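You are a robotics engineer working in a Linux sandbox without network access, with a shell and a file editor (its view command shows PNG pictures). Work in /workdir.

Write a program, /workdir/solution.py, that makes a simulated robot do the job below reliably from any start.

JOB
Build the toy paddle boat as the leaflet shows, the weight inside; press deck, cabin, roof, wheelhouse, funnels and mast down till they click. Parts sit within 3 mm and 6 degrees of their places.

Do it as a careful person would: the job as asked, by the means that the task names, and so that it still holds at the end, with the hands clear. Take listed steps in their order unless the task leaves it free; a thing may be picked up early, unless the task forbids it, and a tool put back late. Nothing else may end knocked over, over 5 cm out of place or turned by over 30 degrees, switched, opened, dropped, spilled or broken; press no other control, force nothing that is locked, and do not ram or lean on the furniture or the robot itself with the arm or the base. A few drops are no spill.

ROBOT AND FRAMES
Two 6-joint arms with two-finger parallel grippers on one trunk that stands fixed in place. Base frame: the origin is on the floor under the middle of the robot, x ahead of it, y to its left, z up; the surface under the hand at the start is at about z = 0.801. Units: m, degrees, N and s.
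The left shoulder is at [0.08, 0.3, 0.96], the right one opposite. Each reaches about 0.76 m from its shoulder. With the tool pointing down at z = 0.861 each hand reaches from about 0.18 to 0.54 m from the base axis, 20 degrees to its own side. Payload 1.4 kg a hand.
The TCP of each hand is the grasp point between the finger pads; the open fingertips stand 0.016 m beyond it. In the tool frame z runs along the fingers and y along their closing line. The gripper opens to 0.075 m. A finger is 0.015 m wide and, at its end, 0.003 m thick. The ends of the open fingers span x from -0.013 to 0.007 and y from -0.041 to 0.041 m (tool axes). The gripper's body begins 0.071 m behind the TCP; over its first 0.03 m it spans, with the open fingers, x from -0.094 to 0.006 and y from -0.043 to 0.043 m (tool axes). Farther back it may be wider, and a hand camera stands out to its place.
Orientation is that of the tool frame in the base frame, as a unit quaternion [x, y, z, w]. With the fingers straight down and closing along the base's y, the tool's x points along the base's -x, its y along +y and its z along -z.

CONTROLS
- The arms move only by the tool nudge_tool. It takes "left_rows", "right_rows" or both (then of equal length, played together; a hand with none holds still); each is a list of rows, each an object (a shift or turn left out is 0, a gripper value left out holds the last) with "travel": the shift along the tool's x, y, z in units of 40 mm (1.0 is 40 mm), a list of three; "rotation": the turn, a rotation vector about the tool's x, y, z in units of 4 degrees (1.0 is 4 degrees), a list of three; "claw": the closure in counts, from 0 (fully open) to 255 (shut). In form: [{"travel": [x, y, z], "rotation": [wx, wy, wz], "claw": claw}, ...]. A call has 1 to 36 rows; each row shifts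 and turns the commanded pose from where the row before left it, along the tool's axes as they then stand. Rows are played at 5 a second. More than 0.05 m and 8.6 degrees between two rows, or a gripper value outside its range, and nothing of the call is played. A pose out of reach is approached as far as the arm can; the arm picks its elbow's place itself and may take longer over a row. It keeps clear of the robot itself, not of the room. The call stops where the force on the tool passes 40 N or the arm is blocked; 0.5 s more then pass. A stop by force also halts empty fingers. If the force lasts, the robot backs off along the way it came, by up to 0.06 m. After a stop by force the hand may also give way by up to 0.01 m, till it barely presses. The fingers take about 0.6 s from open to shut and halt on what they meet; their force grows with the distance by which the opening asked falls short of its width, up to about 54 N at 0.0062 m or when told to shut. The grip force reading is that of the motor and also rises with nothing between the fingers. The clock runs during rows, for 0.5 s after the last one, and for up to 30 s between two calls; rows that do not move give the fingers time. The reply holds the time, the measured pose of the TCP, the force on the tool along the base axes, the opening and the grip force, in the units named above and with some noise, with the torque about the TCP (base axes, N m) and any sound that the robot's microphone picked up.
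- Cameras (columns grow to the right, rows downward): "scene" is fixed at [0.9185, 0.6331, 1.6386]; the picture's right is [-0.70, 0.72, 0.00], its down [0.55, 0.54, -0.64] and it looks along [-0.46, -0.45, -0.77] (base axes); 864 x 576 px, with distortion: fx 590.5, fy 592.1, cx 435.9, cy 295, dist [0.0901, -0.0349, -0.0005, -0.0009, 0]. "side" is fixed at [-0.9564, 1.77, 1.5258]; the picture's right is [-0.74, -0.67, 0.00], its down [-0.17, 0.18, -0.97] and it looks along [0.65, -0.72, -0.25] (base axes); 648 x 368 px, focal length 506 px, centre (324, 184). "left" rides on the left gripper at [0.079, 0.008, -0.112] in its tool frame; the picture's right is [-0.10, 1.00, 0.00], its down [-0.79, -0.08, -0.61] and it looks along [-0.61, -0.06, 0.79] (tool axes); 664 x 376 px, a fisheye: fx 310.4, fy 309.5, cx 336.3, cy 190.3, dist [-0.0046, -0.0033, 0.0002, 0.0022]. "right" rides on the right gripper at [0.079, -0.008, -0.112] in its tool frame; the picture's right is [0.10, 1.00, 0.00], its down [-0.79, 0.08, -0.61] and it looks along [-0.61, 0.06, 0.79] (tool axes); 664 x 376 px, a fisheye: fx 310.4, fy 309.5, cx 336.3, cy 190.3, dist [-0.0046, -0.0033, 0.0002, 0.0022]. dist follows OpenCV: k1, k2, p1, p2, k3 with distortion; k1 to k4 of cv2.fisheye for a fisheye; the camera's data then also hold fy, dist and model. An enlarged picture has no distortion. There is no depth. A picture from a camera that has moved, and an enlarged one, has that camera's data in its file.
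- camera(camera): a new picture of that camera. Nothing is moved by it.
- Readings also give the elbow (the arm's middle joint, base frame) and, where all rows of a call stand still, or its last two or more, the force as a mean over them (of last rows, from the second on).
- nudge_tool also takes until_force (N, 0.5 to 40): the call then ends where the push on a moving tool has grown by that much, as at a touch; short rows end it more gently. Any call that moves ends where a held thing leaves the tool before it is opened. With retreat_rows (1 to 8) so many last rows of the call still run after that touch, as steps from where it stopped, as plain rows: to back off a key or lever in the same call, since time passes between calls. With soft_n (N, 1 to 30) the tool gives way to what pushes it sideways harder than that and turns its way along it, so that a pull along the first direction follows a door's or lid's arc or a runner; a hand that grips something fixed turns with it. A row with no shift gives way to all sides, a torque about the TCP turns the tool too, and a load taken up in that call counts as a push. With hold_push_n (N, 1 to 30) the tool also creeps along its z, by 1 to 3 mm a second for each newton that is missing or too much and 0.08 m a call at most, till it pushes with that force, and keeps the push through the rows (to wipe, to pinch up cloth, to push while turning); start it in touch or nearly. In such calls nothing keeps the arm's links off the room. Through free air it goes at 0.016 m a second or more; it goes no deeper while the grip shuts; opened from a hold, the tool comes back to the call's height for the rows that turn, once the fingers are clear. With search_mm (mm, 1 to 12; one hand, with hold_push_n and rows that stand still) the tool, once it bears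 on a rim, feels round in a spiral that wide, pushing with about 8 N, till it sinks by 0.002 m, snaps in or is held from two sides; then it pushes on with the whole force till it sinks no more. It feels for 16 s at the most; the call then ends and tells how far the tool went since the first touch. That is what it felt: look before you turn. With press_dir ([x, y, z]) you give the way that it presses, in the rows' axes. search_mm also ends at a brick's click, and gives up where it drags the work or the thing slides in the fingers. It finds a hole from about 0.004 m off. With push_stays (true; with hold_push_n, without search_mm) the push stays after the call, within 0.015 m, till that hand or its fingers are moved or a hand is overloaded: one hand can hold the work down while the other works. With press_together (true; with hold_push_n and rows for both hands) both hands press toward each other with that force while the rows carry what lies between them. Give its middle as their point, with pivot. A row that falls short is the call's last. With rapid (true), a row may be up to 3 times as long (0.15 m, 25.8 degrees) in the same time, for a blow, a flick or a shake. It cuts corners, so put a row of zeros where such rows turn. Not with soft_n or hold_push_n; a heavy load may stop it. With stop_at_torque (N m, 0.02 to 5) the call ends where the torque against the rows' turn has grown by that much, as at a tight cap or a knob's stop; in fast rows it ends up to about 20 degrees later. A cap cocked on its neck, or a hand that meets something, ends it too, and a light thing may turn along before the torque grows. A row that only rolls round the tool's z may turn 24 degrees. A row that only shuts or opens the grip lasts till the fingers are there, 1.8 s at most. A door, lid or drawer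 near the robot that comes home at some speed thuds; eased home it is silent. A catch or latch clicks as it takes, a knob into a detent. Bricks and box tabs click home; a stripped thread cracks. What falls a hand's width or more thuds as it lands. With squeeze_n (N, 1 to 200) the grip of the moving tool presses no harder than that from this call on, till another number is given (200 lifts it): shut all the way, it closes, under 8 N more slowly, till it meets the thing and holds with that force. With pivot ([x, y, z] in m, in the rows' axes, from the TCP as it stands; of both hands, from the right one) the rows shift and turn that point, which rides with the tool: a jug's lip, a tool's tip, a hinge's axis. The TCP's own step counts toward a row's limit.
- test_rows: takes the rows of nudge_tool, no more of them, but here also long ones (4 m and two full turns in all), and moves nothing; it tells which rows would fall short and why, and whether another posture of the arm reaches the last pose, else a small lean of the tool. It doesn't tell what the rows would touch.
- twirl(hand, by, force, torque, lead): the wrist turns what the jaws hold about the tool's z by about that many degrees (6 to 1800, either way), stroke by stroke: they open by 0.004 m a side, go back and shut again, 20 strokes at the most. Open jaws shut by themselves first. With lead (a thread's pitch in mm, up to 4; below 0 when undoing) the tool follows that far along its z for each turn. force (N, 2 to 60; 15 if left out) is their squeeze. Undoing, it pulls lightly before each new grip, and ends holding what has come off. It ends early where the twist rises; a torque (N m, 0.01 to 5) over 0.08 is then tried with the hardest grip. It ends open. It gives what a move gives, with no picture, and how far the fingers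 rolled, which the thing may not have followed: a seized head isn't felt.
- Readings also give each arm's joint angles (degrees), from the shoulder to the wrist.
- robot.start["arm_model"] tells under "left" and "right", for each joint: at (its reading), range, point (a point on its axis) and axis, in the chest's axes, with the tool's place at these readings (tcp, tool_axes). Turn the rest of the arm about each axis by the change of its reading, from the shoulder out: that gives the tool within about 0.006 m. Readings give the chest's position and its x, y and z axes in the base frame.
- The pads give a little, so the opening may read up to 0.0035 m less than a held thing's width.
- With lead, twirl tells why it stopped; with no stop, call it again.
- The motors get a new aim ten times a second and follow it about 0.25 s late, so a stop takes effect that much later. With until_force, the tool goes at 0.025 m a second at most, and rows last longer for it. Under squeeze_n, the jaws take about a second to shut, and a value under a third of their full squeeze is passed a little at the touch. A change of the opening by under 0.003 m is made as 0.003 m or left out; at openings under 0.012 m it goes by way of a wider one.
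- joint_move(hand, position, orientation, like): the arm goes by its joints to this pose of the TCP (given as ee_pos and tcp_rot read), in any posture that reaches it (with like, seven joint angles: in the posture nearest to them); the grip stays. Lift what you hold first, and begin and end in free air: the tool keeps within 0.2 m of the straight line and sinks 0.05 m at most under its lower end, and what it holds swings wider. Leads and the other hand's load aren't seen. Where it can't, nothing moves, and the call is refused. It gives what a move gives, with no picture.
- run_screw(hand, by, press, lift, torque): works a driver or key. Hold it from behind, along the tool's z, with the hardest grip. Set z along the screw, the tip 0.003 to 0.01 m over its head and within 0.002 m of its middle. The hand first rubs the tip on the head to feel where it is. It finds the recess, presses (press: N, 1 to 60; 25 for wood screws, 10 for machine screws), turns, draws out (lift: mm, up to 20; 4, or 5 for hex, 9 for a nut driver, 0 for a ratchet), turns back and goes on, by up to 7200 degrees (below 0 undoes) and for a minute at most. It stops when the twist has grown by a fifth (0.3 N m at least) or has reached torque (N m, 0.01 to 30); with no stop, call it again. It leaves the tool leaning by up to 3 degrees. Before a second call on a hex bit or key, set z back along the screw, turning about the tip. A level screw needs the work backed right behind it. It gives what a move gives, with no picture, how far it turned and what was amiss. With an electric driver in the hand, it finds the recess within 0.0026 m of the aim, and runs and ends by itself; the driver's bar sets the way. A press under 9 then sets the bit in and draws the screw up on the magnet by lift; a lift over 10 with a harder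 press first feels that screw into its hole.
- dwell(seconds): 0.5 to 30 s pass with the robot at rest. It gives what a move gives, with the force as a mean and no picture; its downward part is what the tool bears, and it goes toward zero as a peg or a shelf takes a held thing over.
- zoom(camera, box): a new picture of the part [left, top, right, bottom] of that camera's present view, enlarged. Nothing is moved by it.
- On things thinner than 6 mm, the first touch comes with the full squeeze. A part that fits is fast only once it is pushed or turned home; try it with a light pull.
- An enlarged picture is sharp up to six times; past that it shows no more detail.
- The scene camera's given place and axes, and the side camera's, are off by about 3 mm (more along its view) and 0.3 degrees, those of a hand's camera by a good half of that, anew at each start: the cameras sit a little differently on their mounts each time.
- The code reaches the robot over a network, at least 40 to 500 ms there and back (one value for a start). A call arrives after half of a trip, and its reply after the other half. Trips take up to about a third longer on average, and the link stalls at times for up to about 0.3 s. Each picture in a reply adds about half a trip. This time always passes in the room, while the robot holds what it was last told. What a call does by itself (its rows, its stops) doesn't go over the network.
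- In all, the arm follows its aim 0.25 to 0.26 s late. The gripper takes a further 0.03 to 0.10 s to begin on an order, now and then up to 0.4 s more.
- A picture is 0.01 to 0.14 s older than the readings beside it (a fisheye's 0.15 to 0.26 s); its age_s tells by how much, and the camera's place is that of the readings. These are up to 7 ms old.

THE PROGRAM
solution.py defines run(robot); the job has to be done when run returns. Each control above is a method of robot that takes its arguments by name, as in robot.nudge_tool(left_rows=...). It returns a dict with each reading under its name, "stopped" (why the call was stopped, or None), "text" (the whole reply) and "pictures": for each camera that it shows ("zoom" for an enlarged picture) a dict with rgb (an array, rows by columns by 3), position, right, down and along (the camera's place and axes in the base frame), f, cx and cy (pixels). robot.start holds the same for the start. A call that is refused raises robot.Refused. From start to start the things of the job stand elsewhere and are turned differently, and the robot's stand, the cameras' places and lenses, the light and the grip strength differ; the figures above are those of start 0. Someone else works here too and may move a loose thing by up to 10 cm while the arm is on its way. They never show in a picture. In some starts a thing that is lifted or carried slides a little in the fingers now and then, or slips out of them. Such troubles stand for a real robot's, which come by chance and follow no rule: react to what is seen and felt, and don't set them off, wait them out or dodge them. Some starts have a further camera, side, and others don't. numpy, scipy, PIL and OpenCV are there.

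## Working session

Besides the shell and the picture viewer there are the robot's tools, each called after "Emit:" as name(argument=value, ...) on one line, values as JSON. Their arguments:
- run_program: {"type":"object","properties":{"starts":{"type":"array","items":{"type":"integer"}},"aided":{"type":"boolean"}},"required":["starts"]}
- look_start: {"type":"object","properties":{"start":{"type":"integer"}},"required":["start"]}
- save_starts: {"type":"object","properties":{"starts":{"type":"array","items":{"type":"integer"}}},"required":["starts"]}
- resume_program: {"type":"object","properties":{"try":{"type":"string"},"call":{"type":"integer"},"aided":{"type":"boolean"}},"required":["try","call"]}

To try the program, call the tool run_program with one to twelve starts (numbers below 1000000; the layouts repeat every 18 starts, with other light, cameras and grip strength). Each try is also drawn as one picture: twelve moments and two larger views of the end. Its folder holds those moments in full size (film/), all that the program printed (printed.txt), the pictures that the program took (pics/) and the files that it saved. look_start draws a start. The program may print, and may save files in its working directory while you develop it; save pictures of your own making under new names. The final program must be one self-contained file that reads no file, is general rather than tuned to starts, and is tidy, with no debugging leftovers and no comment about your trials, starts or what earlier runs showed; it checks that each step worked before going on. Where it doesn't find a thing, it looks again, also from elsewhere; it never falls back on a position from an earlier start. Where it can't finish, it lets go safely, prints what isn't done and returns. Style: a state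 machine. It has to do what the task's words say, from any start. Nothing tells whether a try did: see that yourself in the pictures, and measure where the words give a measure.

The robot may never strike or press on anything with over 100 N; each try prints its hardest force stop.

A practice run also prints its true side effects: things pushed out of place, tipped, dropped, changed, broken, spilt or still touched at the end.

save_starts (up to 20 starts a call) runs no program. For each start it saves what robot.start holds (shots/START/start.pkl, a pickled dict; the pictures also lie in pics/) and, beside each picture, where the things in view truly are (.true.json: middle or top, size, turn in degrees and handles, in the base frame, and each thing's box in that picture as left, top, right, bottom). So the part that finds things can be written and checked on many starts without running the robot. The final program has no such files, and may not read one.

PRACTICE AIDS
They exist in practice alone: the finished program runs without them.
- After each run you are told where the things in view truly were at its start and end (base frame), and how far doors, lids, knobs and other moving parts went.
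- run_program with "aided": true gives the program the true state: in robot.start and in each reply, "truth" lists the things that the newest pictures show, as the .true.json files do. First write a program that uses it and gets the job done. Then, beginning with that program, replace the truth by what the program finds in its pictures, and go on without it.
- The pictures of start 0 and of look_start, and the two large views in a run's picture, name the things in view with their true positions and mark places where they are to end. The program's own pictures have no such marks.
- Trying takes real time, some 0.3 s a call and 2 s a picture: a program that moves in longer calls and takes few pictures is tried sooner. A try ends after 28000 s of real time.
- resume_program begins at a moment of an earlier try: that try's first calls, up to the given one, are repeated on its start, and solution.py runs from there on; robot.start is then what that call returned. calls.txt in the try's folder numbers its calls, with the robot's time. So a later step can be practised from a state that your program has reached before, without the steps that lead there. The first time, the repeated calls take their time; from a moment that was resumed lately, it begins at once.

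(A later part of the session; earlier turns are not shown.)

```bash
cd /workdir && cat src/m_rig.py && cat src/k_world.py
```

```text
from l_plan import *  # build: drop


# ----------------------------------------------------------------------------
# Moving the arms and taking pictures
# ----------------------------------------------------------------------------

ROW_TRAVEL, ROW_TURN, MOST_ROWS = 0.04, 4 * DEG, 36
SQUEEZE, PUSHES, MOST_TRIM = 40, (9, 15, 20, 25, 30, 34), spread([8, 8, 12], 1.5)


class Setback(Exception):
    """A move or a step did not come out as it should."""


def lookout(arm, outwards=-8):
    """A high posture from which the hand's camera has the counter in view."""
    return np.radians([outwards * SIDE[arm.name], 8, 72, 85, 0, 0])


def rows_through(arm, aims):
    """The rows that take the command through these postures, rounded as the robot plays them, and where they leave it."""
    rows, sent = [], arm.sent
    for target in forward(arm.name, aims)[0]:
        for step in straight(sent, target, 0.045):
            change = inverse(sent) @ step
            shift, angles = (change[:3, 3] / MM).round(1) * MM, (turn_vector(change[:3, :3]) / DEG).round(1) * DEG
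            rows.append({"travel": (shift / ROW_TRAVEL).tolist(), "rotation": (angles / ROW_TURN).tolist()})
            sent = sent @ pose(turn(angles), shift)
    return rows, sent


class Rig:
    def __init__(self, robot, world):
        self.robot, self.world = robot, world
        self.clicked = False

    def send(self, arm, rows, **options):
        cut_short = False
        for first in range(0, len(rows), MOST_ROWS):
            reply = self.robot.nudge_tool(**{f"{arm.name}_rows": rows[first:first + MOST_ROWS]}, **options)
            for each in self.world.arms:
                each.read(reply)
            self.clicked |= any(sound in str(reply.get("heard")) for sound in ("snap", "click"))
            cut_short |= "short by" in reply["text"]
            if reply["stopped"]:
                arm.halt()
                raise Setback(f"the {arm.name} arm was {reply['stopped']}")
        if cut_short:
            arm.halt()

    def command(self, arm, aims):
        """Send the arm's command through these postures, and let the arm come to rest."""
        aims = np.clip(aims, JOINT_LOW, JOINT_HIGH)
        (rows, arm.sent), arm.aim = rows_through(arm, aims), aims[-1]
        self.send(arm, rows + [{}])

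    def allows(self, arm, aims):
        return "short by" not in self.robot.test_rows(**{f"{arm.name}_rows": rows_through(arm, aims)[0]})["text"]

    def follow(self, arm, way):
        arm.target, arm.trim = way[-1], np.zeros(6)
        self.command(arm, way)

    def slide(self, arm, tool, pitch=0.008):
        """Take the tool straight to a pose, by so many metres a row, leading it by the arm's trim."""
        way = arm.nearest_joints(straight(arm.tool(arm.target), tool, pitch))
        arm.target = way[-1]
        self.command(arm, solve_joints(arm.name, nudged(forward(arm.name, way)[0], arm.trim))[0])
        trace("      move", arm.name, len(way), "miss", mmdeg(difference(arm.tool(arm.q), tool)), "trim", mmdeg(arm.trim), "F", arm.force)  # dev

    def ease(self, arm, tool):
        """A step through free air. The joints trail alike while they keep going one way, so the lag is the next trim."""
        self.slide(arm, tool, 0.003)
        lag = difference(*forward(arm.name, [arm.aim, arm.q])[0])
        arm.trim = np.clip(0.2 * arm.trim + 0.8 * lag, -MOST_TRIM, MOST_TRIM)

    def lower(self, arm, tool):
        """Take the tool down to a pose, leading it on while it stays short; returns how far above the pose it ends."""
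        for lead in (4 * MM, 3 * MM, 0):
            self.slide(arm, tool, 0.0025)
            above = (arm.hand.pose - tool)[2, 3]
            if above < 1.5 * MM:
                break
            arm.trim[2] -= min(above, lead)
        return above

    def withdraw(self, arm, tool):
        """Take the tool up to a pose; on the way up it trails lower than on the way down."""
        arm.trim = spread([0, 0, 5], 0)
        self.slide(arm, tool)

    def push_down(self, arm):
        """Press down, harder by steps, till it clicks. The soft joints are wound up so as not to push sideways."""
        relaxed, top = arm.aim, arm.hand.pose[:3, 3]
        for force in PUSHES:
            lead = wind_up(arm.name, arm.q + arm.errors)
            force = min(force, MOST_WIND_UP / abs(lead).max())
            aims = np.linspace(arm.aim, np.clip(arm.q + force * lead, JOINT_LOW, JOINT_HIGH), 4)[1:]
            if self.clicked or not self.allows(arm, aims):
                break
            self.command(arm, aims)
            trace("      pushed %.0f" % force, arm.force, (arm.hand.pose[:3, 3] - top) / MM, "lead %.0f" % (force * abs(lead).max() / DEG))  # dev
            if force not in PUSHES or length(arm.hand.pose[:3, 3] - top) > (8 + 0.6 * force) * MM:
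                break
        self.command(arm, np.linspace(arm.aim, relaxed, 6)[1:])

    def set_opening(self, arm, opening):
        if abs(arm.width - opening) > 2 * MM:
            self.send(arm, [{"claw": round(255 * (1 - opening / OPEN))}], squeeze_n=SQUEEZE)
            trace("      opening", opening / MM, arm.width / MM)  # dev
        if arm.width < opening - 5 * MM:
            self.send(arm, [{}] * 3)
            self.send(arm, [{"claw": round(255 * (1 - (arm.width - MM) / OPEN))}])

    def travel(self, arm, goal):
        """Take the arm to a posture by a free way; the other arm makes room if it has to."""
        room, other = Room(self.world, arm), self.world.other(arm)
        way, shortfall = route(room, goal)
        if not other.held and (shortfall or room.arm_gap(goal) < min(0.05, room.arm_gap(goal, False))):
            self.park(other)
            way, shortfall = route(Room(self.world, arm), goal)
        trace("    travel", arm.name, goal / DEG, "shortfall %.1f" % (shortfall / MM))  # dev
        if shortfall > 8 * MM:
            raise Setback(f"there is no free way for the {arm.name} arm")
        self.follow(arm, way)

    def park(self, arm):
        if abs(arm.q - lookout(arm, 30)).max() > 5 * DEG:
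            self.follow(arm, route(Room(self.world, arm), lookout(arm, 30))[0])

    def snap(self, arm, point, radius):
        picture = self.robot.zoom(camera=arm.name, box=arm.box_round(point, radius))["pictures"]["zoom"]
        return self.world.view(arm, picture)

    def look(self, arms, point, radius):
        return self.world.update([self.snap(arm, point, radius) for arm in arms])

    def aim_camera(self, arm, point, radius, distances, elevations, but=(), unlike=()):
        """Bring the hand's camera where it has a ball in view, from another side than the given eyes; False if it can't."""
        world, room, other = self.world, Room(self.world, arm), self.world.other(arm)
        postures, eyes = viewpoints(room, point, distances, elevations)
        screens = [other.hand, *other.fingers, *other.links(), *[part for part in world.known if part not in but]]
        hidden = np.mean([cast(spot, eyes - spot, screens)[0] < 1 for spot in point + radius * directions(10)], 0)
        costs = 4 * hidden + 0.25 * abs(postures - arm.q).max(1) + 3 * np.linalg.norm(eyes - point, axis=1)
        costs += 60 * np.maximum(np.minimum(0.055, room.arm_gap(postures, False)) - room.arm_gap(postures), 0)
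        for eye in unlike:
            costs += 1.5 * (unit(eyes - point) @ unit(eye - point)) ** 2
        free = (postures[k] for k in np.argsort(costs)[:150] if room.gap(postures[k]) > 0.02)
        for posture in itertools.islice(free, 4):
            way, shortfall = route(room, posture)
            if not shortfall:
                trace("    aim", arm.name, posture / DEG, "of", len(postures))  # dev
                self.follow(arm, way)
                return True
        trace("    NO VIEWPOINT", arm.name, len(postures))  # dev
        return False
from j_arm import *  # build: drop


# ----------------------------------------------------------------------------
# What the robot knows of its work place
# ----------------------------------------------------------------------------

SURE, DOUBTFUL, LIKELY, ABSENT = 0.55, 0.42, 0.33, 0.25
EASIEST_FIRST = [HULL, DECK, ROOF, WHEEL, CABIN, WHEELHOUSE, FUNNEL, RING, MAST, FLAG, WEIGHT]


class World:
    def __init__(self, start):
        self.belief = Belief()
        self.arms = [Arm(name, self.belief, start) for name in SIDE]
        self.board = Frame(np.eye(4), shape=board_shape())
        self.fittings = Frame(np.eye(4), self.board, fittings_shape())
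        self.backdrop = Frame(np.eye(4), self.board, backdrop_shape())
        self.hull = Part(HULL)
        self.parts = [self.hull]
        for kind, support, seat in LEAFLET:
            self.parts.append(Part(kind, next(part for part in self.parts if part.kind is support), seat))
        self.album = []

    @property
    def has_board(self):
        return self.board in self.belief.slots

    def knows(self, part):
        return not isinstance(part.lineage()[-1], Part)

    @property
    def known(self):
        return [part for part in self.parts if self.knows(part)]

    @property
    def missing(self):
        return [part for kind in EASIEST_FIRST for part in self.parts if part.kind is kind and part.parent is None]

    @property
    def holder(self):
        return next((arm for arm in self.arms if arm.held), None)

    def other(self, arm):
        return self.arms[arm is self.arms[0]]

    def place(self, part, where, parent, sigma):
        part.put(where, parent)
        self.belief.reset(part, sigma)

    def view(self, arm, picture):
        arm.read_picture(picture)
        TR["arm"] = arm.name  # dev
        other = self.other(arm)
        return View(picture, arm.camera, [arm.hand, *arm.fingers, other.hand, *other.fingers, *other.links()])

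    def gauge_camera(self, arm, view):
        """Find how the camera sits on its mount from where it shows its own fingers."""
        edges = fit(self.belief, [view], arm.fingers, [])
        trace_look(self, [view], edges); trace("mount", mmdeg(difference(arm.camera.local, arm.mount)))  # dev

    def locate_board(self, views):
        where = find_board(views, self.board)
        if where is not None:
            self.board.local = where
            self.belief.reset(self.board, spread([15, 25, 10], [0.01, 0.01, 3]))

    def unsettle(self, part):
        self.belief.loosen(part, spread([5, 5, 1.5], [3, 3, 10]) if part.parent is self.board else spread(4, 9))

    def forget(self, part):
        if all(arm.held is not part for arm in self.arms):
            part.put(part.pose, None)

    def update(self, views):
        """Bring arms, board and known parts into line with new views; returns the outlines.

        A part that doesn't show where it should gets more freedom, and if that doesn't help it is looked for anew.
        """
        for arm in self.arms:
            arm.predict()
        self.belief.loosen(self.board, spread([0.4, 0.4, 0.02], [0, 0, 0.05]))
        for part in self.known:
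            self.belief.loosen(part, spread([0.6, 0.6, 0.1], [0.1, 0.1, 0.6]) if part.parent is self.board else spread(0.12, 0.2))
        for least, remedy in ((DOUBTFUL, self.unsettle), (ABSENT, self.forget), (0, None)):
            before, bodies = self.belief.save(), [self.board, *self.known]
            edges = fit(self.belief, views, bodies, bodies)
            amiss = [part for part in self.known if not part.done and showing(edges, part) > 50 and agreement(edges, part) < least]
            if not amiss:
                break
            trace("   amiss", [(nm(p), round(agreement(edges, p), 2)) for p in amiss])  # dev
            self.belief.restore(before)
            for part in amiss:
                remedy(part)
        trace_look(self, views, edges)  # dev
        self.album = self.album[-6:] + [view.freeze(self.board) for view in views]
        return edges

    def spot(self, part, views, least):
        """Look for a loose part in the views, and take note of it if it shows well enough."""
        riders = [body for body in self.parts if part in body.lineage()]
        bodies = [self.board, self.fittings, *[body for body in self.known if body not in riders]]
        sighting = find_part(joined_kind(riders) if riders[1:] else part.kind, views, self.board, bodies)
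        trace("  spot", nm(part), sighting and ("%.2f" % sighting.quality, (inverse(self.board.pose) @ sighting.pose)[:3, 3] / MM, sighting.pose[2, :3]))  # dev
        if sighting is None or sighting.quality < least:
            return None
        self.place(part, sighting.pose, self.board, sighting.sigma)
        return sighting
```

```bash
cd /workdir && cat src/a_geometry.py src/b_kinematics.py src/j_arm.py
```

```text
import itertools
import math
from dataclasses import dataclass
from enum import Enum, auto
from functools import cache, cached_property

import cv2
import numpy as np
from scipy.spatial import ConvexHull, Delaunay
from scipy.spatial.transform import Rotation

cv2.setNumThreads(1)
TR = dict(calls=0); trace = true_place = trace_look = mmdeg = nm = lambda *a: None  # build: drop

# ----------------------------------------------------------------------------
# Poses: 4 x 4 matrices, lengths in metres
# ----------------------------------------------------------------------------

MM = 0.001
DEG = math.pi / 180
X, Y, Z = np.eye(3)


def unit(v):
    v = np.asarray(v, float)
    return v / np.maximum(np.linalg.norm(v, axis=-1, keepdims=True), 1e-12)


def length(v):
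    return float(np.linalg.norm(v))


def turn(vector):
    if np.ndim(vector) > 1:
        return Rotation.from_rotvec(vector).as_matrix()
    return cv2.Rodrigues(np.asarray(vector, float).reshape(3, 1))[0]


def turn_vector(rotation):
    return Rotation.from_matrix(rotation).as_rotvec()


def turn_between(a, b):
    """The smallest rotation that takes direction a to direction b."""
    axis = np.cross(a, b)
    if length(axis) < 1e-9:
        axis = 1e-9 * unit(np.cross(a, X if abs(a[0]) < 0.9 else Y))
    return turn(unit(axis) * math.atan2(length(axis), np.dot(a, b)))


def angle_between(a, b):
    return math.atan2(length(np.cross(a, b)), np.dot(a, b))


def wrap(angle):
    return (angle + math.pi) % (2 * math.pi) - math.pi


def pose(rotation=None, position=(0, 0, 0)):
    result = np.zeros(np.broadcast_shapes(np.shape(rotation)[:-2], np.shape(position)[:-1]) + (4, 4))
    result[..., :3, :3] = np.eye(3) if rotation is None else rotation
    result[..., :3, 3] = position
    result[..., 3, 3] = 1
    return result


def inverse(t):
    back = t[..., :3, :3].swapaxes(-1, -2)
    return pose(back, -(back @ t[..., :3, 3:])[..., 0])


def shifted(t, offset):
    return pose(t[..., :3, :3], t[..., :3, 3] + offset)


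def apply(t, points):
    """Points moved by one pose, or a list of points moved by each of many poses."""
    origin = t[:3, 3] if t.ndim == 2 else t[..., None, :3, 3]
    return np.asarray(points) @ t[..., :3, :3].swapaxes(-1, -2) + origin


def nudged(t, step):
    """The pose shifted by step[:3] and turned about its own origin by step[3:]."""
    return pose(turn(step[..., 3:]) @ t[..., :3, :3], t[..., :3, 3] + step[..., :3])


def difference(a, b):
    """The step for which nudged(b, step) is a."""
    return np.r_[a[:3, 3] - b[:3, 3], turn_vector(a[:3, :3] @ b[:3, :3].T)]


def heading(t):
    return math.atan2(t[1, 0], t[0, 0])


def skew(v):
    return np.array([[0, -v[2], v[1]], [v[2], 0, -v[0]], [-v[1], v[0], 0.0]])


def spread(shift, tilt):
    """A step, or the standard deviations of a pose, from millimetres and degrees (one number, or one an axis)."""
    return np.r_[np.ones(3) * shift * MM, np.ones(3) * tilt * DEG]
from a_geometry import *  # build: drop


# ----------------------------------------------------------------------------
# Arm kinematics. Joints: yaw, shoulder, elbow, wrist pitch, wrist yaw, roll
# ----------------------------------------------------------------------------

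SIDE = {"left": 1, "right": -1}
SHOULDER_OUT, UPPER_ARM, WRIST_LINK = 0.02, 0.264, 0.0739
FOREARM, FOREARM_BEND = math.hypot(0.245, 0.06), math.atan2(0.06, 0.245)
FULL_STRETCH = UPPER_ARM + FOREARM - 0.004
WRIST_TO_TCP = np.array([0.044, 0.0, 0.1664])
FINGERS_DOWN = np.diag([-1.0, 1.0, -1.0])
JOINT_LOW = np.radians([-120, -88, 28, -88, -88, -118])
JOINT_HIGH = np.radians([120, 118, 164, 88, 88, 118])
JOINT_STIFFNESS = np.array([80, 85, 75, 10, 10, 10])
MOST_WIND_UP, FIRM_PUSH = 17 * DEG, 30


def arm_base(hand):
    return np.array([0.06, 0.3 * SIDE[hand], 0.96])


def axis_turns(axis, angles):
    """Rotation matrices about one of the base axes (0, 1 or 2)."""
    i, j = (axis + 1) % 3, (axis + 2) % 3
    result = np.zeros(np.shape(angles) + (3, 3))
    result[..., axis, axis] = 1
    result[..., i, i] = result[..., j, j] = np.cos(angles)
    result[..., j, i] = np.sin(angles)
    result[..., i, j] = -result[..., j, i]
    return result


def forward(hand, q):
    """Tool poses, and each joint's point and axis, for joint angles of shape (..., 6)."""
    q = np.asarray(q, float)
    yaw = axis_turns(2, q[..., 0])
    out, across = yaw[..., 0], yaw[..., 1]

    def link(angle):
        return out * np.sin(angle)[..., None] + Z * np.cos(angle)[..., None]

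    pitch = q[..., 1:4].sum(-1)
    shoulder = arm_base(hand) + SHOULDER_OUT * out
    elbow = shoulder + UPPER_ARM * link(q[..., 1])
    wrist = elbow + FOREARM * link(q[..., 1] + q[..., 2] - FOREARM_BEND)
    centre = wrist + WRIST_LINK * link(pitch)
    pitched = yaw @ axis_turns(1, pitch - math.pi)
    rotation = pitched @ axis_turns(0, q[..., 4]) @ axis_turns(2, q[..., 5]) @ FINGERS_DOWN
    tool = pose(rotation, centre + rotation @ WRIST_TO_TCP)
    points = [shoulder - SHOULDER_OUT * out, shoulder, elbow, wrist, centre, centre]
    axes = [yaw[..., 2], across, across, across, pitched[..., 0], -rotation[..., 2]]
    return tool, np.stack(points, -2), np.stack(axes, -2)


def solve_joints(hand, tool, errors=np.zeros(6)):
    """Joint angles for tool poses, and their room to the nearest limit (below 0: out of reach)."""
    rotation = tool[..., :3, :3]
    centre = tool[..., :3, 3] - rotation @ WRIST_TO_TCP - arm_base(hand)
    yaw = np.arctan2(centre[..., 1], centre[..., 0])
    m = axis_turns(2, -yaw) @ rotation @ FINGERS_DOWN
    lean = np.arctan2(m[..., 0, 2], m[..., 2, 2])
    wrist_yaw = -np.arcsin(np.clip(m[..., 1, 2], -1, 1))
    roll = np.arctan2(m[..., 1, 0], m[..., 1, 1])
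    out = np.hypot(centre[..., 0], centre[..., 1]) - SHOULDER_OUT + WRIST_LINK * np.sin(lean)
    up = centre[..., 2] + WRIST_LINK * np.cos(lean)
    cosine = (out**2 + up**2 - UPPER_ARM**2 - FOREARM**2) / (2 * UPPER_ARM * FOREARM)
    bend = np.maximum(np.arccos(np.clip(cosine, -1, 1)), JOINT_LOW[2] + errors[2] - FOREARM_BEND)
    shoulder = np.arctan2(out, up) - np.arctan2(FOREARM * np.sin(bend), UPPER_ARM + FOREARM * np.cos(bend))
    elbow = bend + FOREARM_BEND
    q = np.stack([yaw, shoulder, elbow, lean + math.pi - shoulder - elbow, wrist_yaw, roll], -1) - errors
    room = np.minimum(q - JOINT_LOW, JOINT_HIGH - q).min(-1)
    return q, np.minimum(room, (FULL_STRETCH - np.hypot(out, up)) / 0.1)


def jacobian(hand, q):
    """The tool's shift and turn (base axes) for a small turn of each joint."""
    tool, points, axes = forward(hand, q)
    return np.vstack([np.cross(axes, tool[:3, 3] - points).T, axes.T])


def wind_up(hand, q):
    """By how much each joint's command has to lead the joint for the tool to press straight down with one newton."""
    tool, points, axes = forward(hand, q)
    return -np.cross(axes, tool[..., None, :3, 3] - points)[..., 2] / JOINT_STIFFNESS
from i_find import *  # build: drop


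# ----------------------------------------------------------------------------
# An arm: its readings, and where its hand and camera truly are
# ----------------------------------------------------------------------------

OPEN = 0.075
FINGER_SHAPES, PALM_SHAPE = {way: finger_shape(way) for way in (1, -1)}, palm_shape()
FOREARM_SHAPE = Shape(prism(circle(40, sides=8), 0, FOREARM / MM, OTHER), spacing=100)
WRIST_SHAPE = Shape(prism(circle(48, sides=8), -35, WRIST_LINK / MM + 30, BLACK), spacing=100)
JOINT_PLAY = np.radians([0.2, 0.2, 0.25, 0.4, 0.4, 0.25])

# Balls that enclose the hand: middle in tool axes and radius, in millimetres
HAND_BALLS = np.array([(-5, 38, -5, 24), (-5, -38, -5, 24), (-20, 45, -50, 38), (-20, -45, -50, 38), (-65, 40, -75, 42),
                       (-65, -40, -75, 42), (-35, 0, -100, 50), (-44, 0, -165, 50), (35, 0, -113, 25), (79, 0, -112, 24)]) * MM
BALL_RADII = np.r_[HAND_BALLS[:, 3], np.full(8, 0.052)]


class Arm:
    def __init__(self, name, belief, start):
        self.name, self.belief = name, belief
        self.base, self.hand = Frame(pose(position=arm_base(name))), Frame(np.eye(4), shape=PALM_SHAPE)
        self.fingers = [Frame(np.eye(4), self.hand, shape) for shape in FINGER_SHAPES.values()]
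        self.offsets, self.play = JointErrors(), JointErrors()
        self.read(start)
        self.lens = start["pictures"][name]
        self.mount = inverse(forward(name, self.q)[0]) @ camera_pose(self.lens)
        self.camera = Frame(self.mount, self.hand)
        self.last_seen, self.held = self.q, None
        self.halt()
        belief.reset(self.base, spread([10, 5, 5], 0.7))
        belief.reset(self.offsets, np.radians([0.5, 1.2, 1.5, 2.5, 2, 2]))
        belief.reset(self.play, JOINT_PLAY)
        belief.reset(self.camera, spread(2, 0.2))
        self.predict()

    def halt(self):
        """Note that the arm's command stands where the arm does."""
        self.aim = self.target = self.q
        self.sent, self.trim = forward(self.name, self.q)[0], np.zeros(6)

    def read(self, reply):
        def reading(key):
            return np.array(reply[f"{self.name}_{key}"])

        self.q = solve_joints(self.name, pose(Rotation.from_quat(reading("tcp_rot")).as_matrix(), reading("ee_pos")))[0]
        self.width, self.force = float(reading("width")), reading("force")
        self.hand.local = self.tool(self.q)
        for way, finger in zip(FINGER_SHAPES, self.fingers):
            finger.local = pose(position=way * Y * self.width / 2)

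    def read_picture(self, picture):
        self.q = solve_joints(self.name, camera_pose(picture) @ inverse(self.mount))[0]
        self.hand.local = self.tool(self.q)

    def predict(self):
        """Tell the belief how sure the hand's pose is after the moves since the last picture."""
        moved_by = abs(self.q - self.last_seen).max()
        kept = math.exp(-moved_by / (30 * DEG)) * (0.9 if moved_by > 0.2 * DEG else 0.98)
        self.play.local, self.last_seen = kept * self.play.local, self.q
        self.hand.local = self.tool(self.q)
        by_joints, by_base = jacobian(self.name, self.q), np.eye(6)
        by_base[:3, 3:] = -skew(self.hand.local[:3, 3] - self.base.local[:3, 3])
        self.belief.reset(self.play, JOINT_PLAY * math.sqrt(1 - kept**2), {self.play: kept * np.eye(6)})
        self.belief.reset(self.hand, spread(0.15, 0.06), {self.offsets: by_joints, self.play: by_joints, self.base: by_base})

    @property
    def to_world(self):
        return self.base.local @ pose(position=-arm_base(self.name))

    @property
    def errors(self):
        return self.offsets.local + self.play.local

    def tool(self, q):
        """Where the tool truly is at these joint readings."""
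        return self.to_world @ forward(self.name, q + self.errors)[0]

    def joints(self, tool):
        """The joint readings that bring the tool truly there, and their room to the limits."""
        return solve_joints(self.name, inverse(self.to_world) @ tool, self.errors)

    def nearest_joints(self, tool):
        """Where the tool is out of reach as it stands, it leans outwards as far as it has to."""
        leans, outwards = np.arange(0, 45, 1.5) * DEG, tool[..., None, :3, 3] - self.base.local[:3, 3]
        turns = turn((unit(np.cross(outwards, Z)) * leans[:, None]).reshape(-1, 3)).reshape(*tool.shape[:-2], -1, 3, 3)
        q, room = self.joints(pose(turns @ tool[..., None, :3, :3], tool[..., None, :3, 3]))
        best = np.argmax(np.minimum(room, 0) - 0.05 * leans, -1)
        return np.clip(np.take_along_axis(q, best[..., None, None], -2)[..., 0, :], JOINT_LOW, JOINT_HIGH)

    def balls(self, q):
        """The middles of balls that enclose the hand, the forearm (four) and the upper arm (four)."""
        tool, points, _ = forward(self.name, q + self.errors)
        shoulder, elbow, wrist = points[..., 1:2, :], points[..., 2:3, :], points[..., 3:4, :]
        along = np.arange(4)[:, None] / 4
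        middles = [apply(tool, HAND_BALLS[:, :3]), wrist + (elbow - wrist) * along, elbow + (shoulder - elbow) * along]
        return apply(self.to_world, np.concatenate(middles, -2))

    def links(self):
        """The forearm and the wrist as bodies."""
        points = apply(self.to_world, forward(self.name, self.q + self.errors)[1])
        return [Frame(pose(turn_between(Z, end - start), start), shape=shape)
                for shape, start, end in zip((FOREARM_SHAPE, WRIST_SHAPE), points[2:], points[3:])]

    def box_round(self, point, radius):
        """The part of the hand camera's fisheye picture that holds a ball."""
        local = apply(inverse(self.camera.pose), point)
        size = np.array(self.lens["rgb"].shape[1::-1])
        middle = unit(local[:2]) * angle_between(local, Z) * self.lens["f"] + (self.lens["cx"], self.lens["cy"])
        half = np.clip(math.atan2(radius, length(local)) * self.lens["f"], 56, 260) * np.array([1, 0.5])
        middle = np.clip(middle, half, size - half)
        return [int(round(edge)) for edge in (*(middle - half), *(middle + half))]
```

```bash
cd /workdir && cat src/c_mesh.py src/d_shapes.py
```

```text
from b_kinematics import *  # build: drop


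# ----------------------------------------------------------------------------
# Meshes. A solid is a list of (triangle, paint), in millimetres
# ----------------------------------------------------------------------------

RED, ORANGE, YELLOW, GREEN, BLUE, WHITE, NAVY, STEEL, MAT, BLACK, BEIGE, MIRROR, OTHER = range(13)
FAR = 0.025


def directions(count):
    """Unit vectors spread evenly over the sphere."""
    k = np.arange(count) + 0.5
    height, angle = 1 - 2 * k / count, k * math.pi * (3 - math.sqrt(5))
    return np.c_[np.sqrt(1 - height**2) * np.cos(angle), np.sqrt(1 - height**2) * np.sin(angle), height]


DIRECTIONS = directions(120)


def circle(radius, at=(0, 0), sides=20):
    angles = (np.arange(sides) + 0.5) * 2 * math.pi / sides
    return np.c_[np.cos(angles), np.sin(angles)] * radius + at


def rectangle(half_x, half_y, corner=0, at=(0, 0)):
    signs = np.array([(1, 1), (-1, 1), (-1, -1), (1, -1)])
    if not corner:
        return signs * (half_x, half_y) + at
    angles = (np.arange(4)[:, None] + np.linspace(0, 1, 5)) * math.pi / 2
    arcs = corner * np.stack([np.cos(angles), np.sin(angles)], -1)
    return (arcs + (signs * (half_x - corner, half_y - corner))[:, None]).reshape(-1, 2) + at


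def level(outline, z):
    return np.c_[outline, np.full(len(outline), z)]


def walls(rings, paint):
    """The faces between rings that run anticlockwise; paint is one for all, or one a band."""
    paints = paint if isinstance(paint, list) else [paint] * len(rings)
    faces = []
    for low, high, band in zip(rings, rings[1:], paints):
        for i in range(len(low)):
            faces += [((low[i - 1], low[i], high[i]), band), ((low[i - 1], high[i], high[i - 1]), band)]
    return faces


def lid(ring, paint, holes=()):
    """A flat convex face that runs anticlockwise seen from outside; a level one may have holes."""
    if not holes:
        return [((ring[0], ring[i], ring[i + 1]), paint) for i in range(1, len(ring) - 1)]
    points = np.vstack([ring, *holes])
    owner = np.concatenate([np.full(len(r), k) for k, r in enumerate([ring, *holes])])
    way = 1 if np.cross(ring[1] - ring[0], ring[2] - ring[1])[2] > 0 else -1
    triangles = [t for t in Delaunay(points[:, :2]).simplices if not 0 < owner[t].min() == owner[t].max()]
    return [(points[t[::way]], paint) for t in triangles]


def loft(rings, paint):
    bottom, top = (paint[0], paint[-1]) if isinstance(paint, list) else (paint, paint)
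    return walls(rings, paint) + lid(rings[0][::-1], bottom) + lid(rings[-1], top)


def prism(outline, low, high, paint):
    return loft([level(outline, low), level(outline, high)], paint)


def rounds(profile, at=(0, 0), sides=20):
    return [level(circle(radius, at, sides), z) for radius, z in profile]


def moved(solid, about=(0, 0, 0), by=(0, 0, 0)):
    """The solid turned by a rotation vector in degrees, then shifted."""
    t = pose(turn(np.radians(about)), by)
    return [(apply(t, triangle), paint) for triangle, paint in solid]


def sideways(outline, low, high, paint):
    """A prism with its outline in the x-z plane, from y = low to y = high."""
    return moved(prism(np.array(outline, float), -high, -low, paint), (90, 0, 0))


class Shape:
    """A painted mesh with points along its edges and over its faces. A filler is a rough solid without edges."""

    def __init__(self, *solids, fillers=(), spacing=1.5):
        self.solids, self.fillers = solids, fillers
        vertices, triangles, paints, self.pieces = [], [], [], []
        for solid in (*solids, *fillers):
            numbers, first = {}, len(vertices)
            for triangle, paint in solid:
                keys = [tuple(corner) for corner in np.round(triangle, 4).tolist()]
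                if len(set(keys)) < 3:
                    continue
                for key, corner in zip(keys, triangle):
                    if key not in numbers:
                        numbers[key] = len(vertices)
                        vertices.append(corner)
                triangles.append([numbers[key] for key in keys])
                paints.append(paint)
            self.pieces.append(np.array(vertices[first:]) * MM)
        self.vertices = np.array(vertices, float) * MM
        self.triangles, self.paints = np.array(triangles), np.array(paints)
        a, b, c = self.vertices[self.triangles.T]
        crossed = np.cross(b - a, c - a)
        self.normals, self.areas = unit(crossed), np.linalg.norm(crossed, axis=1) / 2
        self.offsets = (self.normals * a).sum(1)
        self.centre = (self.vertices.min(0) + self.vertices.max(0)) / 2
        self.radius = np.linalg.norm(self.vertices - self.centre, axis=1).max()
        self.corners = self.vertices[ConvexHull(self.vertices).vertices]
        self._sample_edges(spacing * MM, sum(map(len, self.pieces[:len(solids)])))

    def _sample_edges(self, spacing, first_filler):
        beside = {}
        for face, (i, j, k) in enumerate(self.triangles.tolist()):
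            for edge in ((i, j), (j, k), (k, i)):
                beside.setdefault((min(edge), max(edge)), []).append(face)
        ends = np.array(list(beside))
        faces = np.array([(f[0], f[-1]) for f in beside.values()])
        flatness = (self.normals[faces[:, 0]] * self.normals[faces[:, 1]]).sum(1)
        sharp = (flatness < 0.85) | (faces[:, 0] == faces[:, 1]) | (np.ptp(self.paints[faces], axis=1) > 0)
        runs = self.vertices[ends[:, 1]] - self.vertices[ends[:, 0]]
        lengths = np.linalg.norm(runs, axis=1)
        counts = np.ceil(lengths / spacing).astype(int) * (sharp | (flatness < 0.9999)) * (ends[:, 0] < first_filler)
        edge = np.repeat(np.arange(len(ends)), counts)
        along = np.concatenate([(np.arange(n) + 0.5) / n for n in counts])
        self.edge_points = self.vertices[ends[edge, 0]] + runs[edge] * along[:, None]
        self.edge_runs = runs[edge] / counts[edge, None]
        self.edge_faces, self.edge_sharp = faces[edge], sharp[edge]
        self.edge_ends, self.edge_along = ends[edge], along  # build: drop

    def scatter(self, count):
        """Points spread evenly over the faces, and the face of each."""
        k = np.arange(count) + 0.5
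        face = np.searchsorted(np.cumsum(self.areas), k / count * self.areas.sum())
        u, v = np.sqrt(k * 0.7548777 % 1), k * 0.5698403 % 1
        shares = np.c_[1 - u, u * (1 - v), u * v]
        return (self.vertices[self.triangles[face]] * shares[..., None]).sum(1), face

    @cached_property
    def skin(self):
        """Points over the faces and along the sharp edges, dense enough to keep a finger off."""
        return np.vstack([self.scatter(int(self.areas.sum() / (6 * MM) ** 2))[0], self.edge_points[self.edge_sharp][::2]])

    @cached_property
    def patches(self):
        """Points of equal area with their paints, and how much of each shows from each of DIRECTIONS."""
        points, faces = self.scatter(300)
        shown = np.maximum(DIRECTIONS @ self.normals[faces].T, 0)
        for eye, row in zip(self.centre + 8 * self.radius * DIRECTIONS, shown):
            row[row > 0] *= self.cast(eye, points[row > 0] - eye)[0] > 0.9998
        return points, self.paints[faces], shown * self.areas.sum() / len(points)

    @cached_property
    def planes(self):
        """The planes round each piece's convex hull, one piece after the other, and where each piece begins."""
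        planes = [np.unique(ConvexHull(piece).equations.round(5), axis=0)
                  for piece in self.pieces if np.linalg.matrix_rank(piece - piece[0], 1e-6) == 3]
        return np.vstack(planes).astype(np.float32), np.cumsum([0] + [len(p) for p in planes[:-1]])

    def gap(self, points):
        """Roughly how far the nearest of the points is from the shape; below zero inside it."""
        low, high = self.corners.min(0) - FAR, self.corners.max(0) + FAR
        points = points[((points > low) & (points < high)).all(1)].astype(np.float32)
        planes, starts = self.planes
        heights = planes[:, :3] @ points.T + planes[:, 3:]
        return float(min(piece.max(0).min(initial=FAR) for piece in np.split(heights, starts[1:])))

    def cast(self, origin, rays):
        """For each ray from the origin: how many of its lengths away it meets the mesh, and on which face."""
        depth, face = np.full(len(rays), np.inf), np.zeros(len(rays), int)
        towards = self.centre - origin
        near = np.arange(len(rays))
        if length(towards) > self.radius:
            near = np.flatnonzero(unit(rays) @ towards > math.sqrt(towards @ towards - self.radius**2))
        if not len(near):
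            return depth, face
        corners = self.vertices[self.triangles] - origin
        volume = (corners[:, 0] * self.normals).sum(1) * 2 * self.areas
        front = np.flatnonzero(volume < -1e-14)
        corners = corners[front]
        dual = np.cross(corners[:, [1, 2, 0]], corners[:, [2, 0, 1]]) / volume[front, None, None]
        aimed = np.ascontiguousarray(rays[near].T, np.float32)
        sides = dual.astype(np.float32)
        hit, ray = np.nonzero((sides[:, 0] @ aimed >= 0) & (sides[:, 1] @ aimed >= 0) & (sides[:, 2] @ aimed >= 0))
        ray = near[ray]
        reach = 1 / np.maximum((dual.sum(1)[hit] * rays[ray]).sum(1), 1e-9)
        far_first = np.argsort(-reach)
        depth[ray[far_first]], face[ray[far_first]] = reach[far_first], front[hit[far_first]]
        return depth, face
from c_mesh import *  # build: drop


# ----------------------------------------------------------------------------
# The kit. A part stands on z = 0 with x towards the bow, as it does on the boat
# ----------------------------------------------------------------------------

HALF_OUTLINE = np.array([(97.9, 2.8), (94.4, 8.2), (82.6, 20.4), (65.3, 31.8), (45.3, 38.9),
                         (20.4, 42), (-30.1, 42), (-74.2, 41.0), (-80.1, 36.0)])
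BOAT_OUTLINE = np.vstack([HALF_OUTLINE, HALF_OUTLINE[::-1] * (1, -1)])
HULL_TOP, POCKET_FLOOR, FORK_FLOOR, DECK_TOP, CABIN_TOP = 36.2, 24.0, 35.0, 4.5, 34
ROOF_UNDER, ROOF_TOP, MAST_SHOULDER = 9.6, 14.5, 61.8
STERN_PEG, BOW_PEG, FORK_X = -61.1, 63.8, -110.1
FUNNEL_X, FUNNEL_Y, WHEELHOUSE_X = -24.2, 15.0, 20.6
BOARD_HALF, BOARD_THICKNESS, LEAFLET_HALF = np.array([118, 430]), 8, 213


def peg(at, radius, low, high, chamfer, paint):
    return loft(rounds([(radius, low), (radius, high - chamfer), (radius - chamfer, high)], at, 16), paint)


def hull_shape():
    pocket = rectangle(20.5, 10.6)
    sections = [(0, 86.0, 70.1, -0.0), (6, 92.3, 83.8, 0.3), (14, 96.7, 93.1, 0.1), (24, 99.2, 98.2, -0.0)]
    rings = [level(BOAT_OUTLINE * (long, wide) / 100 + (aft, 0), z) for z, long, wide, aft in sections]
    rings.append(level(BOAT_OUTLINE, HULL_TOP))
    body = (walls(rings, RED) + walls([level(pocket, HULL_TOP), level(pocket, POCKET_FLOOR)], RED)
            + lid(rings[0][::-1], RED) + lid(level(pocket, POCKET_FLOOR), RED)
            + lid(rings[-1], RED, [level(pocket, HULL_TOP)]))
    solids = [body, peg((STERN_PEG, 0), 4.5, HULL_TOP, 55, 1.4, RED), peg((BOW_PEG, 0), 3.9, HULL_TOP, 55, 1.4, RED)]
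    prong = np.array([(3.5, FORK_FLOOR), (3.6, 43.7), (1.6, 47.0)])
    prong = np.vstack([prong, prong[::-1] * (-1, 1)])
    for y in np.array([-1, 1]) * 30.5:
        solids.append(prism(rectangle(21.9, 3.4, at=(-100, y)), 24.3, FORK_FLOOR, RED))
        for x in FORK_X + np.array([-1, 1]) * 7.3:
            solids.append(sideways(prong + (x, 0), *(y + np.array([-1, 1]) * 3.3), RED))
    return Shape(*solids, spacing=2)


def weight_shape():
    inner, outer, chamfer = rectangle(19.0, 9.0), rectangle(20, 10), 1.5
    return Shape(loft([level(inner, 0), level(outer, chamfer), level(outer, 22 - chamfer), level(inner, 22)], STEEL))


def deck_shape():
    holes = [circle(5.3, (STERN_PEG, 0), 16), circle(4.8, (BOW_PEG, 0), 16)]
    plate = walls([level(BOAT_OUTLINE, 0), level(BOAT_OUTLINE, DECK_TOP)], YELLOW)
    for hole in holes:
        plate += walls([level(hole, DECK_TOP), level(hole, 0)], YELLOW)
    plate += lid(level(BOAT_OUTLINE, DECK_TOP), YELLOW, [level(hole, DECK_TOP) for hole in holes])
    plate += lid(level(BOAT_OUTLINE, 0)[::-1], YELLOW, [level(hole, 0) for hole in holes])
    boss = rectangle(29.7, 17.9)
    return Shape(plate, loft([level(boss, DECK_TOP), level(boss, 16.5), level(rectangle(28.8, 16.9), 19)], YELLOW),
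                 spacing=2)


def ring_shape():
    upper = [(15.3, 7.0), (12.2, 10), (7.8, 10), (5.2, 7.5)]
    profile = [(radius, 10 - z) for radius, z in upper[::-1]] + upper
    faces = walls(rounds(profile + profile[:1], sides=20), WHITE)
    stripe = [(i // 2 % 20 + 1) % 5 < 2 and 1 <= i // 40 <= 5 for i in range(len(faces))]
    return Shape([(triangle, RED if red else WHITE) for (triangle, _), red in zip(faces, stripe)])


def wheel_shape():
    """The wheel lies about its own origin, with the axle along z."""
    inside, outside = 20.1, 23.0
    half = [prism(circle(21.8, sides=32), inside, outside, GREEN), peg((0, 0), 3.0, outside, 36.9, 0.4, GREEN)]
    paddles = prism(circle(19, sides=16), -inside, inside, GREEN)
    return Shape(*half, *[moved(solid, (180, 0, 0)) for solid in half], fillers=[paddles])


def cabin_shape():
    outer, inner = rectangle(36, 24, 4.8), np.repeat(rectangle(30.8, 18.8), 5, axis=0)
    rings = [level(inner, 0), level(outer, 0), level(outer, 7.0), level(outer, CABIN_TOP),
             level(inner, CABIN_TOP), level(inner, 0)]
    solids = [walls(rings, [WHITE, BLUE, WHITE, WHITE, WHITE])]
    for x, about in itertools.product(np.array([-1, 0, 1]) * 21.0, (0, 180)):
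        for radius, out, paint in ((6.3, 2410, YELLOW), (4.6, 2420, NAVY)):
            porthole = lid(level(circle(radius, (x, 22.9), 12), out / 100), paint)
            solids.append(moved(moved(porthole, (90, 0, 0)), (0, 0, about)))
    return Shape(*solids, spacing=2)


def roof_shape():
    boss, cap = [rectangle(half, half, at=(WHEELHOUSE_X, 0)) for half in (8.9, 8.0)]
    return Shape(prism(rectangle(41, 28, 6.4), ROOF_UNDER, ROOF_TOP, BLUE),
                 prism(rectangle(30, 18), 0, ROOF_UNDER, BLUE),
                 loft([level(boss, ROOF_TOP), level(boss, 25.4), level(cap, 27.3)], BLUE),
                 *[peg((FUNNEL_X, y), 4.0, ROOF_TOP, 29.5, 1.2, BLUE) for y in (-FUNNEL_Y, FUNNEL_Y)])


def wheelhouse_shape():
    sill, eaves = 14.5, 26.8

    def square(half, corner, z):
        return level(rectangle(half, half, corner), z)

    solids = [loft([square(14.7, 1.7, z) for z in (0, sill)], WHITE),
              loft([square(14.7, 1.1, z) for z in (sill, eaves)], WHITE),
              loft([square(15.6, 1, eaves), square(16.3, 2, 27.4), square(16.5, 2, 29.5), square(16.2, 1, 30)], RED)]
    window = moved(lid(level(rectangle(10.1, 4.6, at=(0, 19.4)), 15), NAVY), (90, 0, 0))
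    return Shape(*solids, *[moved(window, (0, 0, about)) for about in (0, 90, 180, 270)])


def funnel_shape():
    radius, band, cap = 9.1, 36.0, 9.9
    profile = [(4.5, 15), (4.4, 2), (5.7, 0), (radius, 0), (radius, band), (9.2, band), (cap, 43.0), (9.0, 44)]
    return Shape(loft(rounds(profile), [ORANGE] * 4 + [NAVY] * 3))


def mast_shape():
    foot, shaft, pin = 9.6, 6.1, 3.1
    profile = [(foot, 0), (foot, 16.7), (7.6, 18.7), (shaft, 18.7), (shaft, 61.2), (5.6, MAST_SHOULDER),
               (pin, MAST_SHOULDER), (pin, 79.6), (2.0, 81)]
    return Shape(loft(rounds(profile, sides=16), WHITE))


def flag_shape():
    outer, mouth, bore = 6.9, 4.7, 3.5
    profile = [(mouth, 0), (outer, 0), (outer, 17), (mouth, 17), (bore, 15.9), (bore, 1), (mouth, 0)]
    pennant = sideways([(6, 1.3), (26.8, 8.7), (6, 16.0)], *(np.array([-1, 1]) * 1.0), GREEN)
    return Shape(walls(rounds(profile, sides=16), GREEN), pennant, spacing=1)


# ----------------------------------------------------------------------------
# The work place, in the axes of the board's top: x to the back, y to the left
# ----------------------------------------------------------------------------

def block(x, y, z, paint):
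    """A box between the limits given for each axis."""
    return prism(np.array([(x[1], y[1]), (x[0], y[1]), (x[0], y[0]), (x[1], y[0])]), *z, paint)


def board_shape():
    """Where the leaflet's foot runs beside the mat's edge, the two are hard to tell apart: a filler hides that stretch."""
    outline = rectangle(*BOARD_HALF, 11.2)
    rim = walls([level(outline, -BOARD_THICKNESS), level(outline, 0)], OTHER)
    foot = block((115, 125), (-LEAFLET_HALF, LEAFLET_HALF), (0, 2), OTHER)
    return Shape(lid(level(outline, 0), MAT), fillers=[rim, foot], spacing=5)


def fittings_shape():
    """The two rails and the pin that are fixed to the board."""
    rails = [block((-69, -11), (y - 3, y + 3), (0, 7), BEIGE) for y in (273, 307)]
    return Shape(*rails, prism(circle(3, (-50, 387), 8), 0, 13, BEIGE))


def backdrop_shape():
    """The room kept free for the leaflet on its stand and for the things that stand in a row behind the board."""
    leaflet = sideways([(120, -8), (500, -8), (500, 270), (310, 270), (120, 6)], -LEAFLET_HALF, LEAFLET_HALF, OTHER)
    jars = [prism(circle(radius, (177, y), 12), -8, top, OTHER) for y, radius, top in ((-286, 30, 92), (-395, 24, 30))]
    rows = [block((front, 500), span, (-8, top), OTHER) for front, span, top in
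            ((157, (260, 310), 68), (153, (-560, -440), 25), (160, (-800, 800), 5), (160, (455, 800), 35), (205, (-800, 800), 40), (260, (-800, 800), 200))]
    return Shape(leaflet, *jars, *rows, spacing=100)


# ----------------------------------------------------------------------------
# The hand, in tool axes
# ----------------------------------------------------------------------------

def finger_shape(way):
    """The finger on the side of +y (way 1) or -y (way -1), with its pad at y = 0."""
    sections = [(-66, -88, 6.5, 3.6, 31.0), (-58, -88, 6.5, 3.4, 30.0), (-40, -56.2, 5.7, 3.0, 18.9),
                (-12.4, -29.9, 5.6, 0.8, 7.6), (13.3, -7.8, 6.2, 0.0, 2.5), (14.9, -4.5, 3.9, 0.1, 2.0)]
    rings = [level(np.array([(front, out), (back, out), (back, pad), (front, pad)])[::way] * (1, way), z)
             for z, back, front, pad, out in sections]
    return Shape(loft(rings[2:4], BLACK), loft(rings[3:], BLACK), fillers=[loft(rings[:3], BLACK)], spacing=1)


def palm_shape():
    camera = moved(block((-11, 11), (-20, 20), (-11, 11), BLACK), (0, -38, 0), (79, 0, -112))
    return Shape(block((-94, 7), (-54, 54), (-104, -64), BLACK), prism(circle(33, (-44, 0), 10), -205, -104, BLACK),
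                 block((-20, 70), (-13, 13), (-120, -108), BLACK), camera, spacing=6)
```

```bash
cd /workdir && cat dev/t15.py dev/t16.py dev/rw.py dev/t23.py dev/ed.py dev/build.py; ls shots shots/0 shots/0/pics runs | head -120
```

```text
# plan the whole job on the fitted layouts
from old import *
from l_plan import *
F=pickle.load(open('/workdir/data/fits.pkl','rb'))
def layout(s):
    import rw,os
    for run in range(60,11,-1):
        d='/workdir/runs/%03d_start%d/out.txt'%(run,s)
        if os.path.exists(d) and 'FETCH' in open(d).read():
            return rw.restore(run,s,int([l for l in open(d) if 'FETCH' in l][0].split()[2][1:])+1)
    w=World(pickle.load(open(f'/workdir/shots/{s}/start.pkl','rb'))); P=list(F[s]['parts'])
    w.board.local=[p for p in P if p['k']=='board'][0]['pose']
    for part in w.parts:
        k=[i for i,p in enumerate(P) if p['k']==part.kind.name.split()[-1]]
        if not k: continue
        T=P.pop(k[0])['pose']
        if part.kind is WHEEL: T=T@pose(turn(X*90*DEG),(0,0,.022))
        if part.kind is WEIGHT and s==17 or part.kind is FLAG and s==10: T=shifted(T,Z*.001)@part.kind.rests[1]
        part.put(T,w.board)
    return w
if __name__=='__main__':
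  print({k.name:len(grips_of(k)) for k in EASIEST_FIRST})
  for s in map(int,sys.argv[1:]):
    w=layout(s); line=''; t0=time.time()
    for part in w.parts[1:]:
        if part.parent:
            g=GripPlanner(w,part,[]); t=g.first_transfer(); c,ch=g.result
            line+=' %s %.1f:'%(part.kind.name.split()[-1][:6],c-4*len(ch)/2)+'+'.join('LR'[a[1]]+'w%.0f/%.0f>%.0f'%(g.grips[a[2]].width/MM,*[math.degrees(math.acos(min(1,-(g.places[x[0]]@g.tools[x[2],x[3]])[2,2]))) for x in (a,b)]) for a,b in zip(ch[::2],ch[1::2]))
        part.local,part.parent=part.seat,part.support
    print(s,line,'%.0fs'%(time.time()-t0),flush=True)
from t15 import *
np.set_printoptions(precision=3)
def top(w,mark=None,k=.6):
    im=np.full((int(400*k),int(1060*k),3),200,np.uint8); tb=inverse(w.board.pose)
    C=[(0,0,255),(0,128,255),(0,220,220),(0,180,0),(255,80,0),(255,255,255),(120,0,90),(60,60,60),(150,140,60),(0,0,0),(120,170,200),0,(170,170,170)]
    px=lambda P:(np.c_[530-P[:,1]/MM,250-P[:,0]/MM]*k).astype(np.int32)
    for b in [w.backdrop,w.board,w.fittings]+w.known:
        for p in b.shape.pieces:
            h=cv2.convexHull(px(apply(tb@b.pose,p))); cv2.fillConvexPoly(im,h,C[b.shape.paints[0]]); cv2.polylines(im,[h],1,(0,0,0))
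    return im
if __name__=='__main__':
  ims=[]; import rw; np.set_printoptions(precision=3)
  for s in map(int,sys.argv[1:]):
    w=layout(s); im=top(w); cv2.putText(im,'%d %s'%(s,w.board.pose[:2,3]),(5,20),0,.6,(0,0,0)); ims.append(im)
    for part in w.parts[1:]:
        if part.parent:
            g=GripPlanner(w,part,[]); t=g.first_transfer()
            if t is None:
                out=''
                for p in (0,1):
                    c=g.reach_costs(g.places[p])
                    for side in (0,1):
                        I=np.argwhere(np.isfinite(c[side])); ok=[g.grips[i[0]].width for i in I[::1+len(I)//300] if g.crowding(p,side,*i)<np.inf]
                        out+=' %s%s %d>%d %s'%(['start','goal'][p],'LR'[side],len(I),len(ok),sorted(set(round(x/MM) for x in ok)))
                print(s,part.kind.name,part.centre,len(g.places),out)
        part.local,part.parent=part.seat,part.support
  mont(ims,'/workdir/v/a.png',2)
"""restore(run,start,n) -> World as it was after picture n"""
import sys,pickle,glob; sys.path.insert(0,'/workdir/src')
from n_machine import *
np.set_printoptions(precision=1,suppress=True,linewidth=200)
def records(run,start):
    f=open('/workdir/runs/%03d_start%d/looks.pkl'%(run,start),'rb'); out=[]
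    while True:
        try: out.append(pickle.load(f))
        except EOFError: return out
def restore(run,start,n=9999):
    s=pickle.load(open('/workdir/shots/%d/start.pkl'%(start%18),'rb'))
    w=World(s); r=[r for r in records(run,start) if r['n']<=n][-1]
    for a,d in zip(w.arms,r['arms']):
        a.q,a.width=d['q'],d['width']; a.base.local,a.offsets.local,a.play.local,a.camera.local,a.hand.local=d['base'],d['offsets'],d['play'],d['camera'],d['hand']; a.halt()
        for way,f in zip(FINGER_SHAPES,a.fingers): f.local=pose(position=way*Y*a.width/2)
    w.board.local=r['board']; w.belief.reset(w.board,spread(1,.1))
    for p,(name,where,done,held) in zip(w.parts,r['parts']):
        if where is None: continue
        arm=min(w.arms,key=lambda a:length(a.hand.pose[:3,3]-where[:3,3]))
        w.place(p,where,arm.hand if held else p.support if done else w.board,spread(1,1)); p.done=done
        if held: arm.held=p
    return w
import json,glob,numpy as np,collections
np.set_printoptions(precision=0,suppress=True,linewidth=200)
from truth import KEY
D=collections.defaultdict(list)
for s in range(18):
    T={}
    for f in glob.glob(f'../shots/{s}/**/*.true.json',recursive=True):
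        for t in json.load(open(f))['things']: T[t['name'],tuple(t['centre'])]=t
    b=[t for t in T.values() if t['name']=='boat work board']
    if not b: print(s,'no board'); continue
    b=b[0]; a=np.radians(b['yaw']+90); R=np.array([[np.cos(a),-np.sin(a),0],[np.sin(a),np.cos(a),0],[0,0,1]])
    for t in T.values():
        c=(np.array(t['centre'])-[*b['centre'][:2],b['foot_top_z'][0]+.008])@R*1000
        if t['name'] not in KEY: D[t['name'],round(c[1]/30) if 'brush' in t['name'] else 0].append(np.r_[c,np.array(t['size'])*1000,t['yaw']-b['yaw']])
        elif (c[0]>105 or abs(c[1])>425) : print(s,t['name'],c,t['yaw']-b['yaw']-90,t['tilt'])
for k,v in sorted(D.items(),key=lambda kv:kv[1][0][1]):
    if np.median(v,0)[0]<330: print(k[0],len(v),np.median(v,0),np.ptp(v,axis=0)[:2])
def sub(p,*pairs):
    p=p if p.startswith('/') else '/workdir/src/'+p; s=open(p).read()
    for a,b in zip(pairs[::2],pairs[1::2]):
        if a not in s: print('NOT FOUND',p,a[:70])
        s=s.replace(a,b)
    open(p,'w').write(s)
def between(p,a,b,new):
    p=p if p.startswith('/') else '/workdir/src/'+p; s=open(p).read(); i=s.index(a); j=s.index(b,i) if b else len(s)
    open(p,'w').write(s[:i]+new+s[j:])
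"""build.py [dev]: concatenate src/*.py to solution.py; dev keeps the lines marked '# dev'"""
import sys,glob,re
dev='dev' in sys.argv[1:]
out=open('/workdir/src/_head.txt').read()
for f in sorted(glob.glob('/workdir/src/[a-z]_*.py')):
    out+=''.join(l for l in open(f) if '# build: drop' not in l and (dev or not l.rstrip().endswith('# dev')))
out=re.sub(r'\n{4,}','\n\n\n',out)
if dev: out+='\n\n'+open('/workdir/dev/tracer.py').read()+''.join('\n'+a for a in sys.argv[2:])+'\n'
open('/workdir/solution.py','w').write(out)
compile(out,'solution.py','exec'); print(len(out.splitlines()),'lines')
runs:
002_start4
003_start4
004_start4
005_start0
005_start1
005_start2
006_start10
006_start11
006_start12
006_start16
006_start17
006_start3
006_start4
006_start5
006_start6
006_start7
006_start8
006_start9
007_start3
007_start5
007_start7
008_start3
008_start5
008_start7
008_start9
009_start21
009_start3
010_start12
010_start3
010_start4
011_start12
011_start4
012_start11
012_start12
012_start13
012_start14
012_start15
012_start16
012_start3
012_start4
012_start5
012_start7
013_start4
013_start5
014_start3
014_start4
014_start5
015_start5
016_start3
016_start5
017_start3
017_start5

shots:
0
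1
10
11
12
13
14
15
16
17
2
3
4
5
6
7
8
9

shots/0:
pics
start.pkl

shots/0/pics:
000_left.json
000_left.png
000_left.true.json
000_right.json
000_right.png
000_right.true.json
000_scene.json
000_scene.png
000_scene.true.json
000_side.json
000_side.png
000_side.true.json
```

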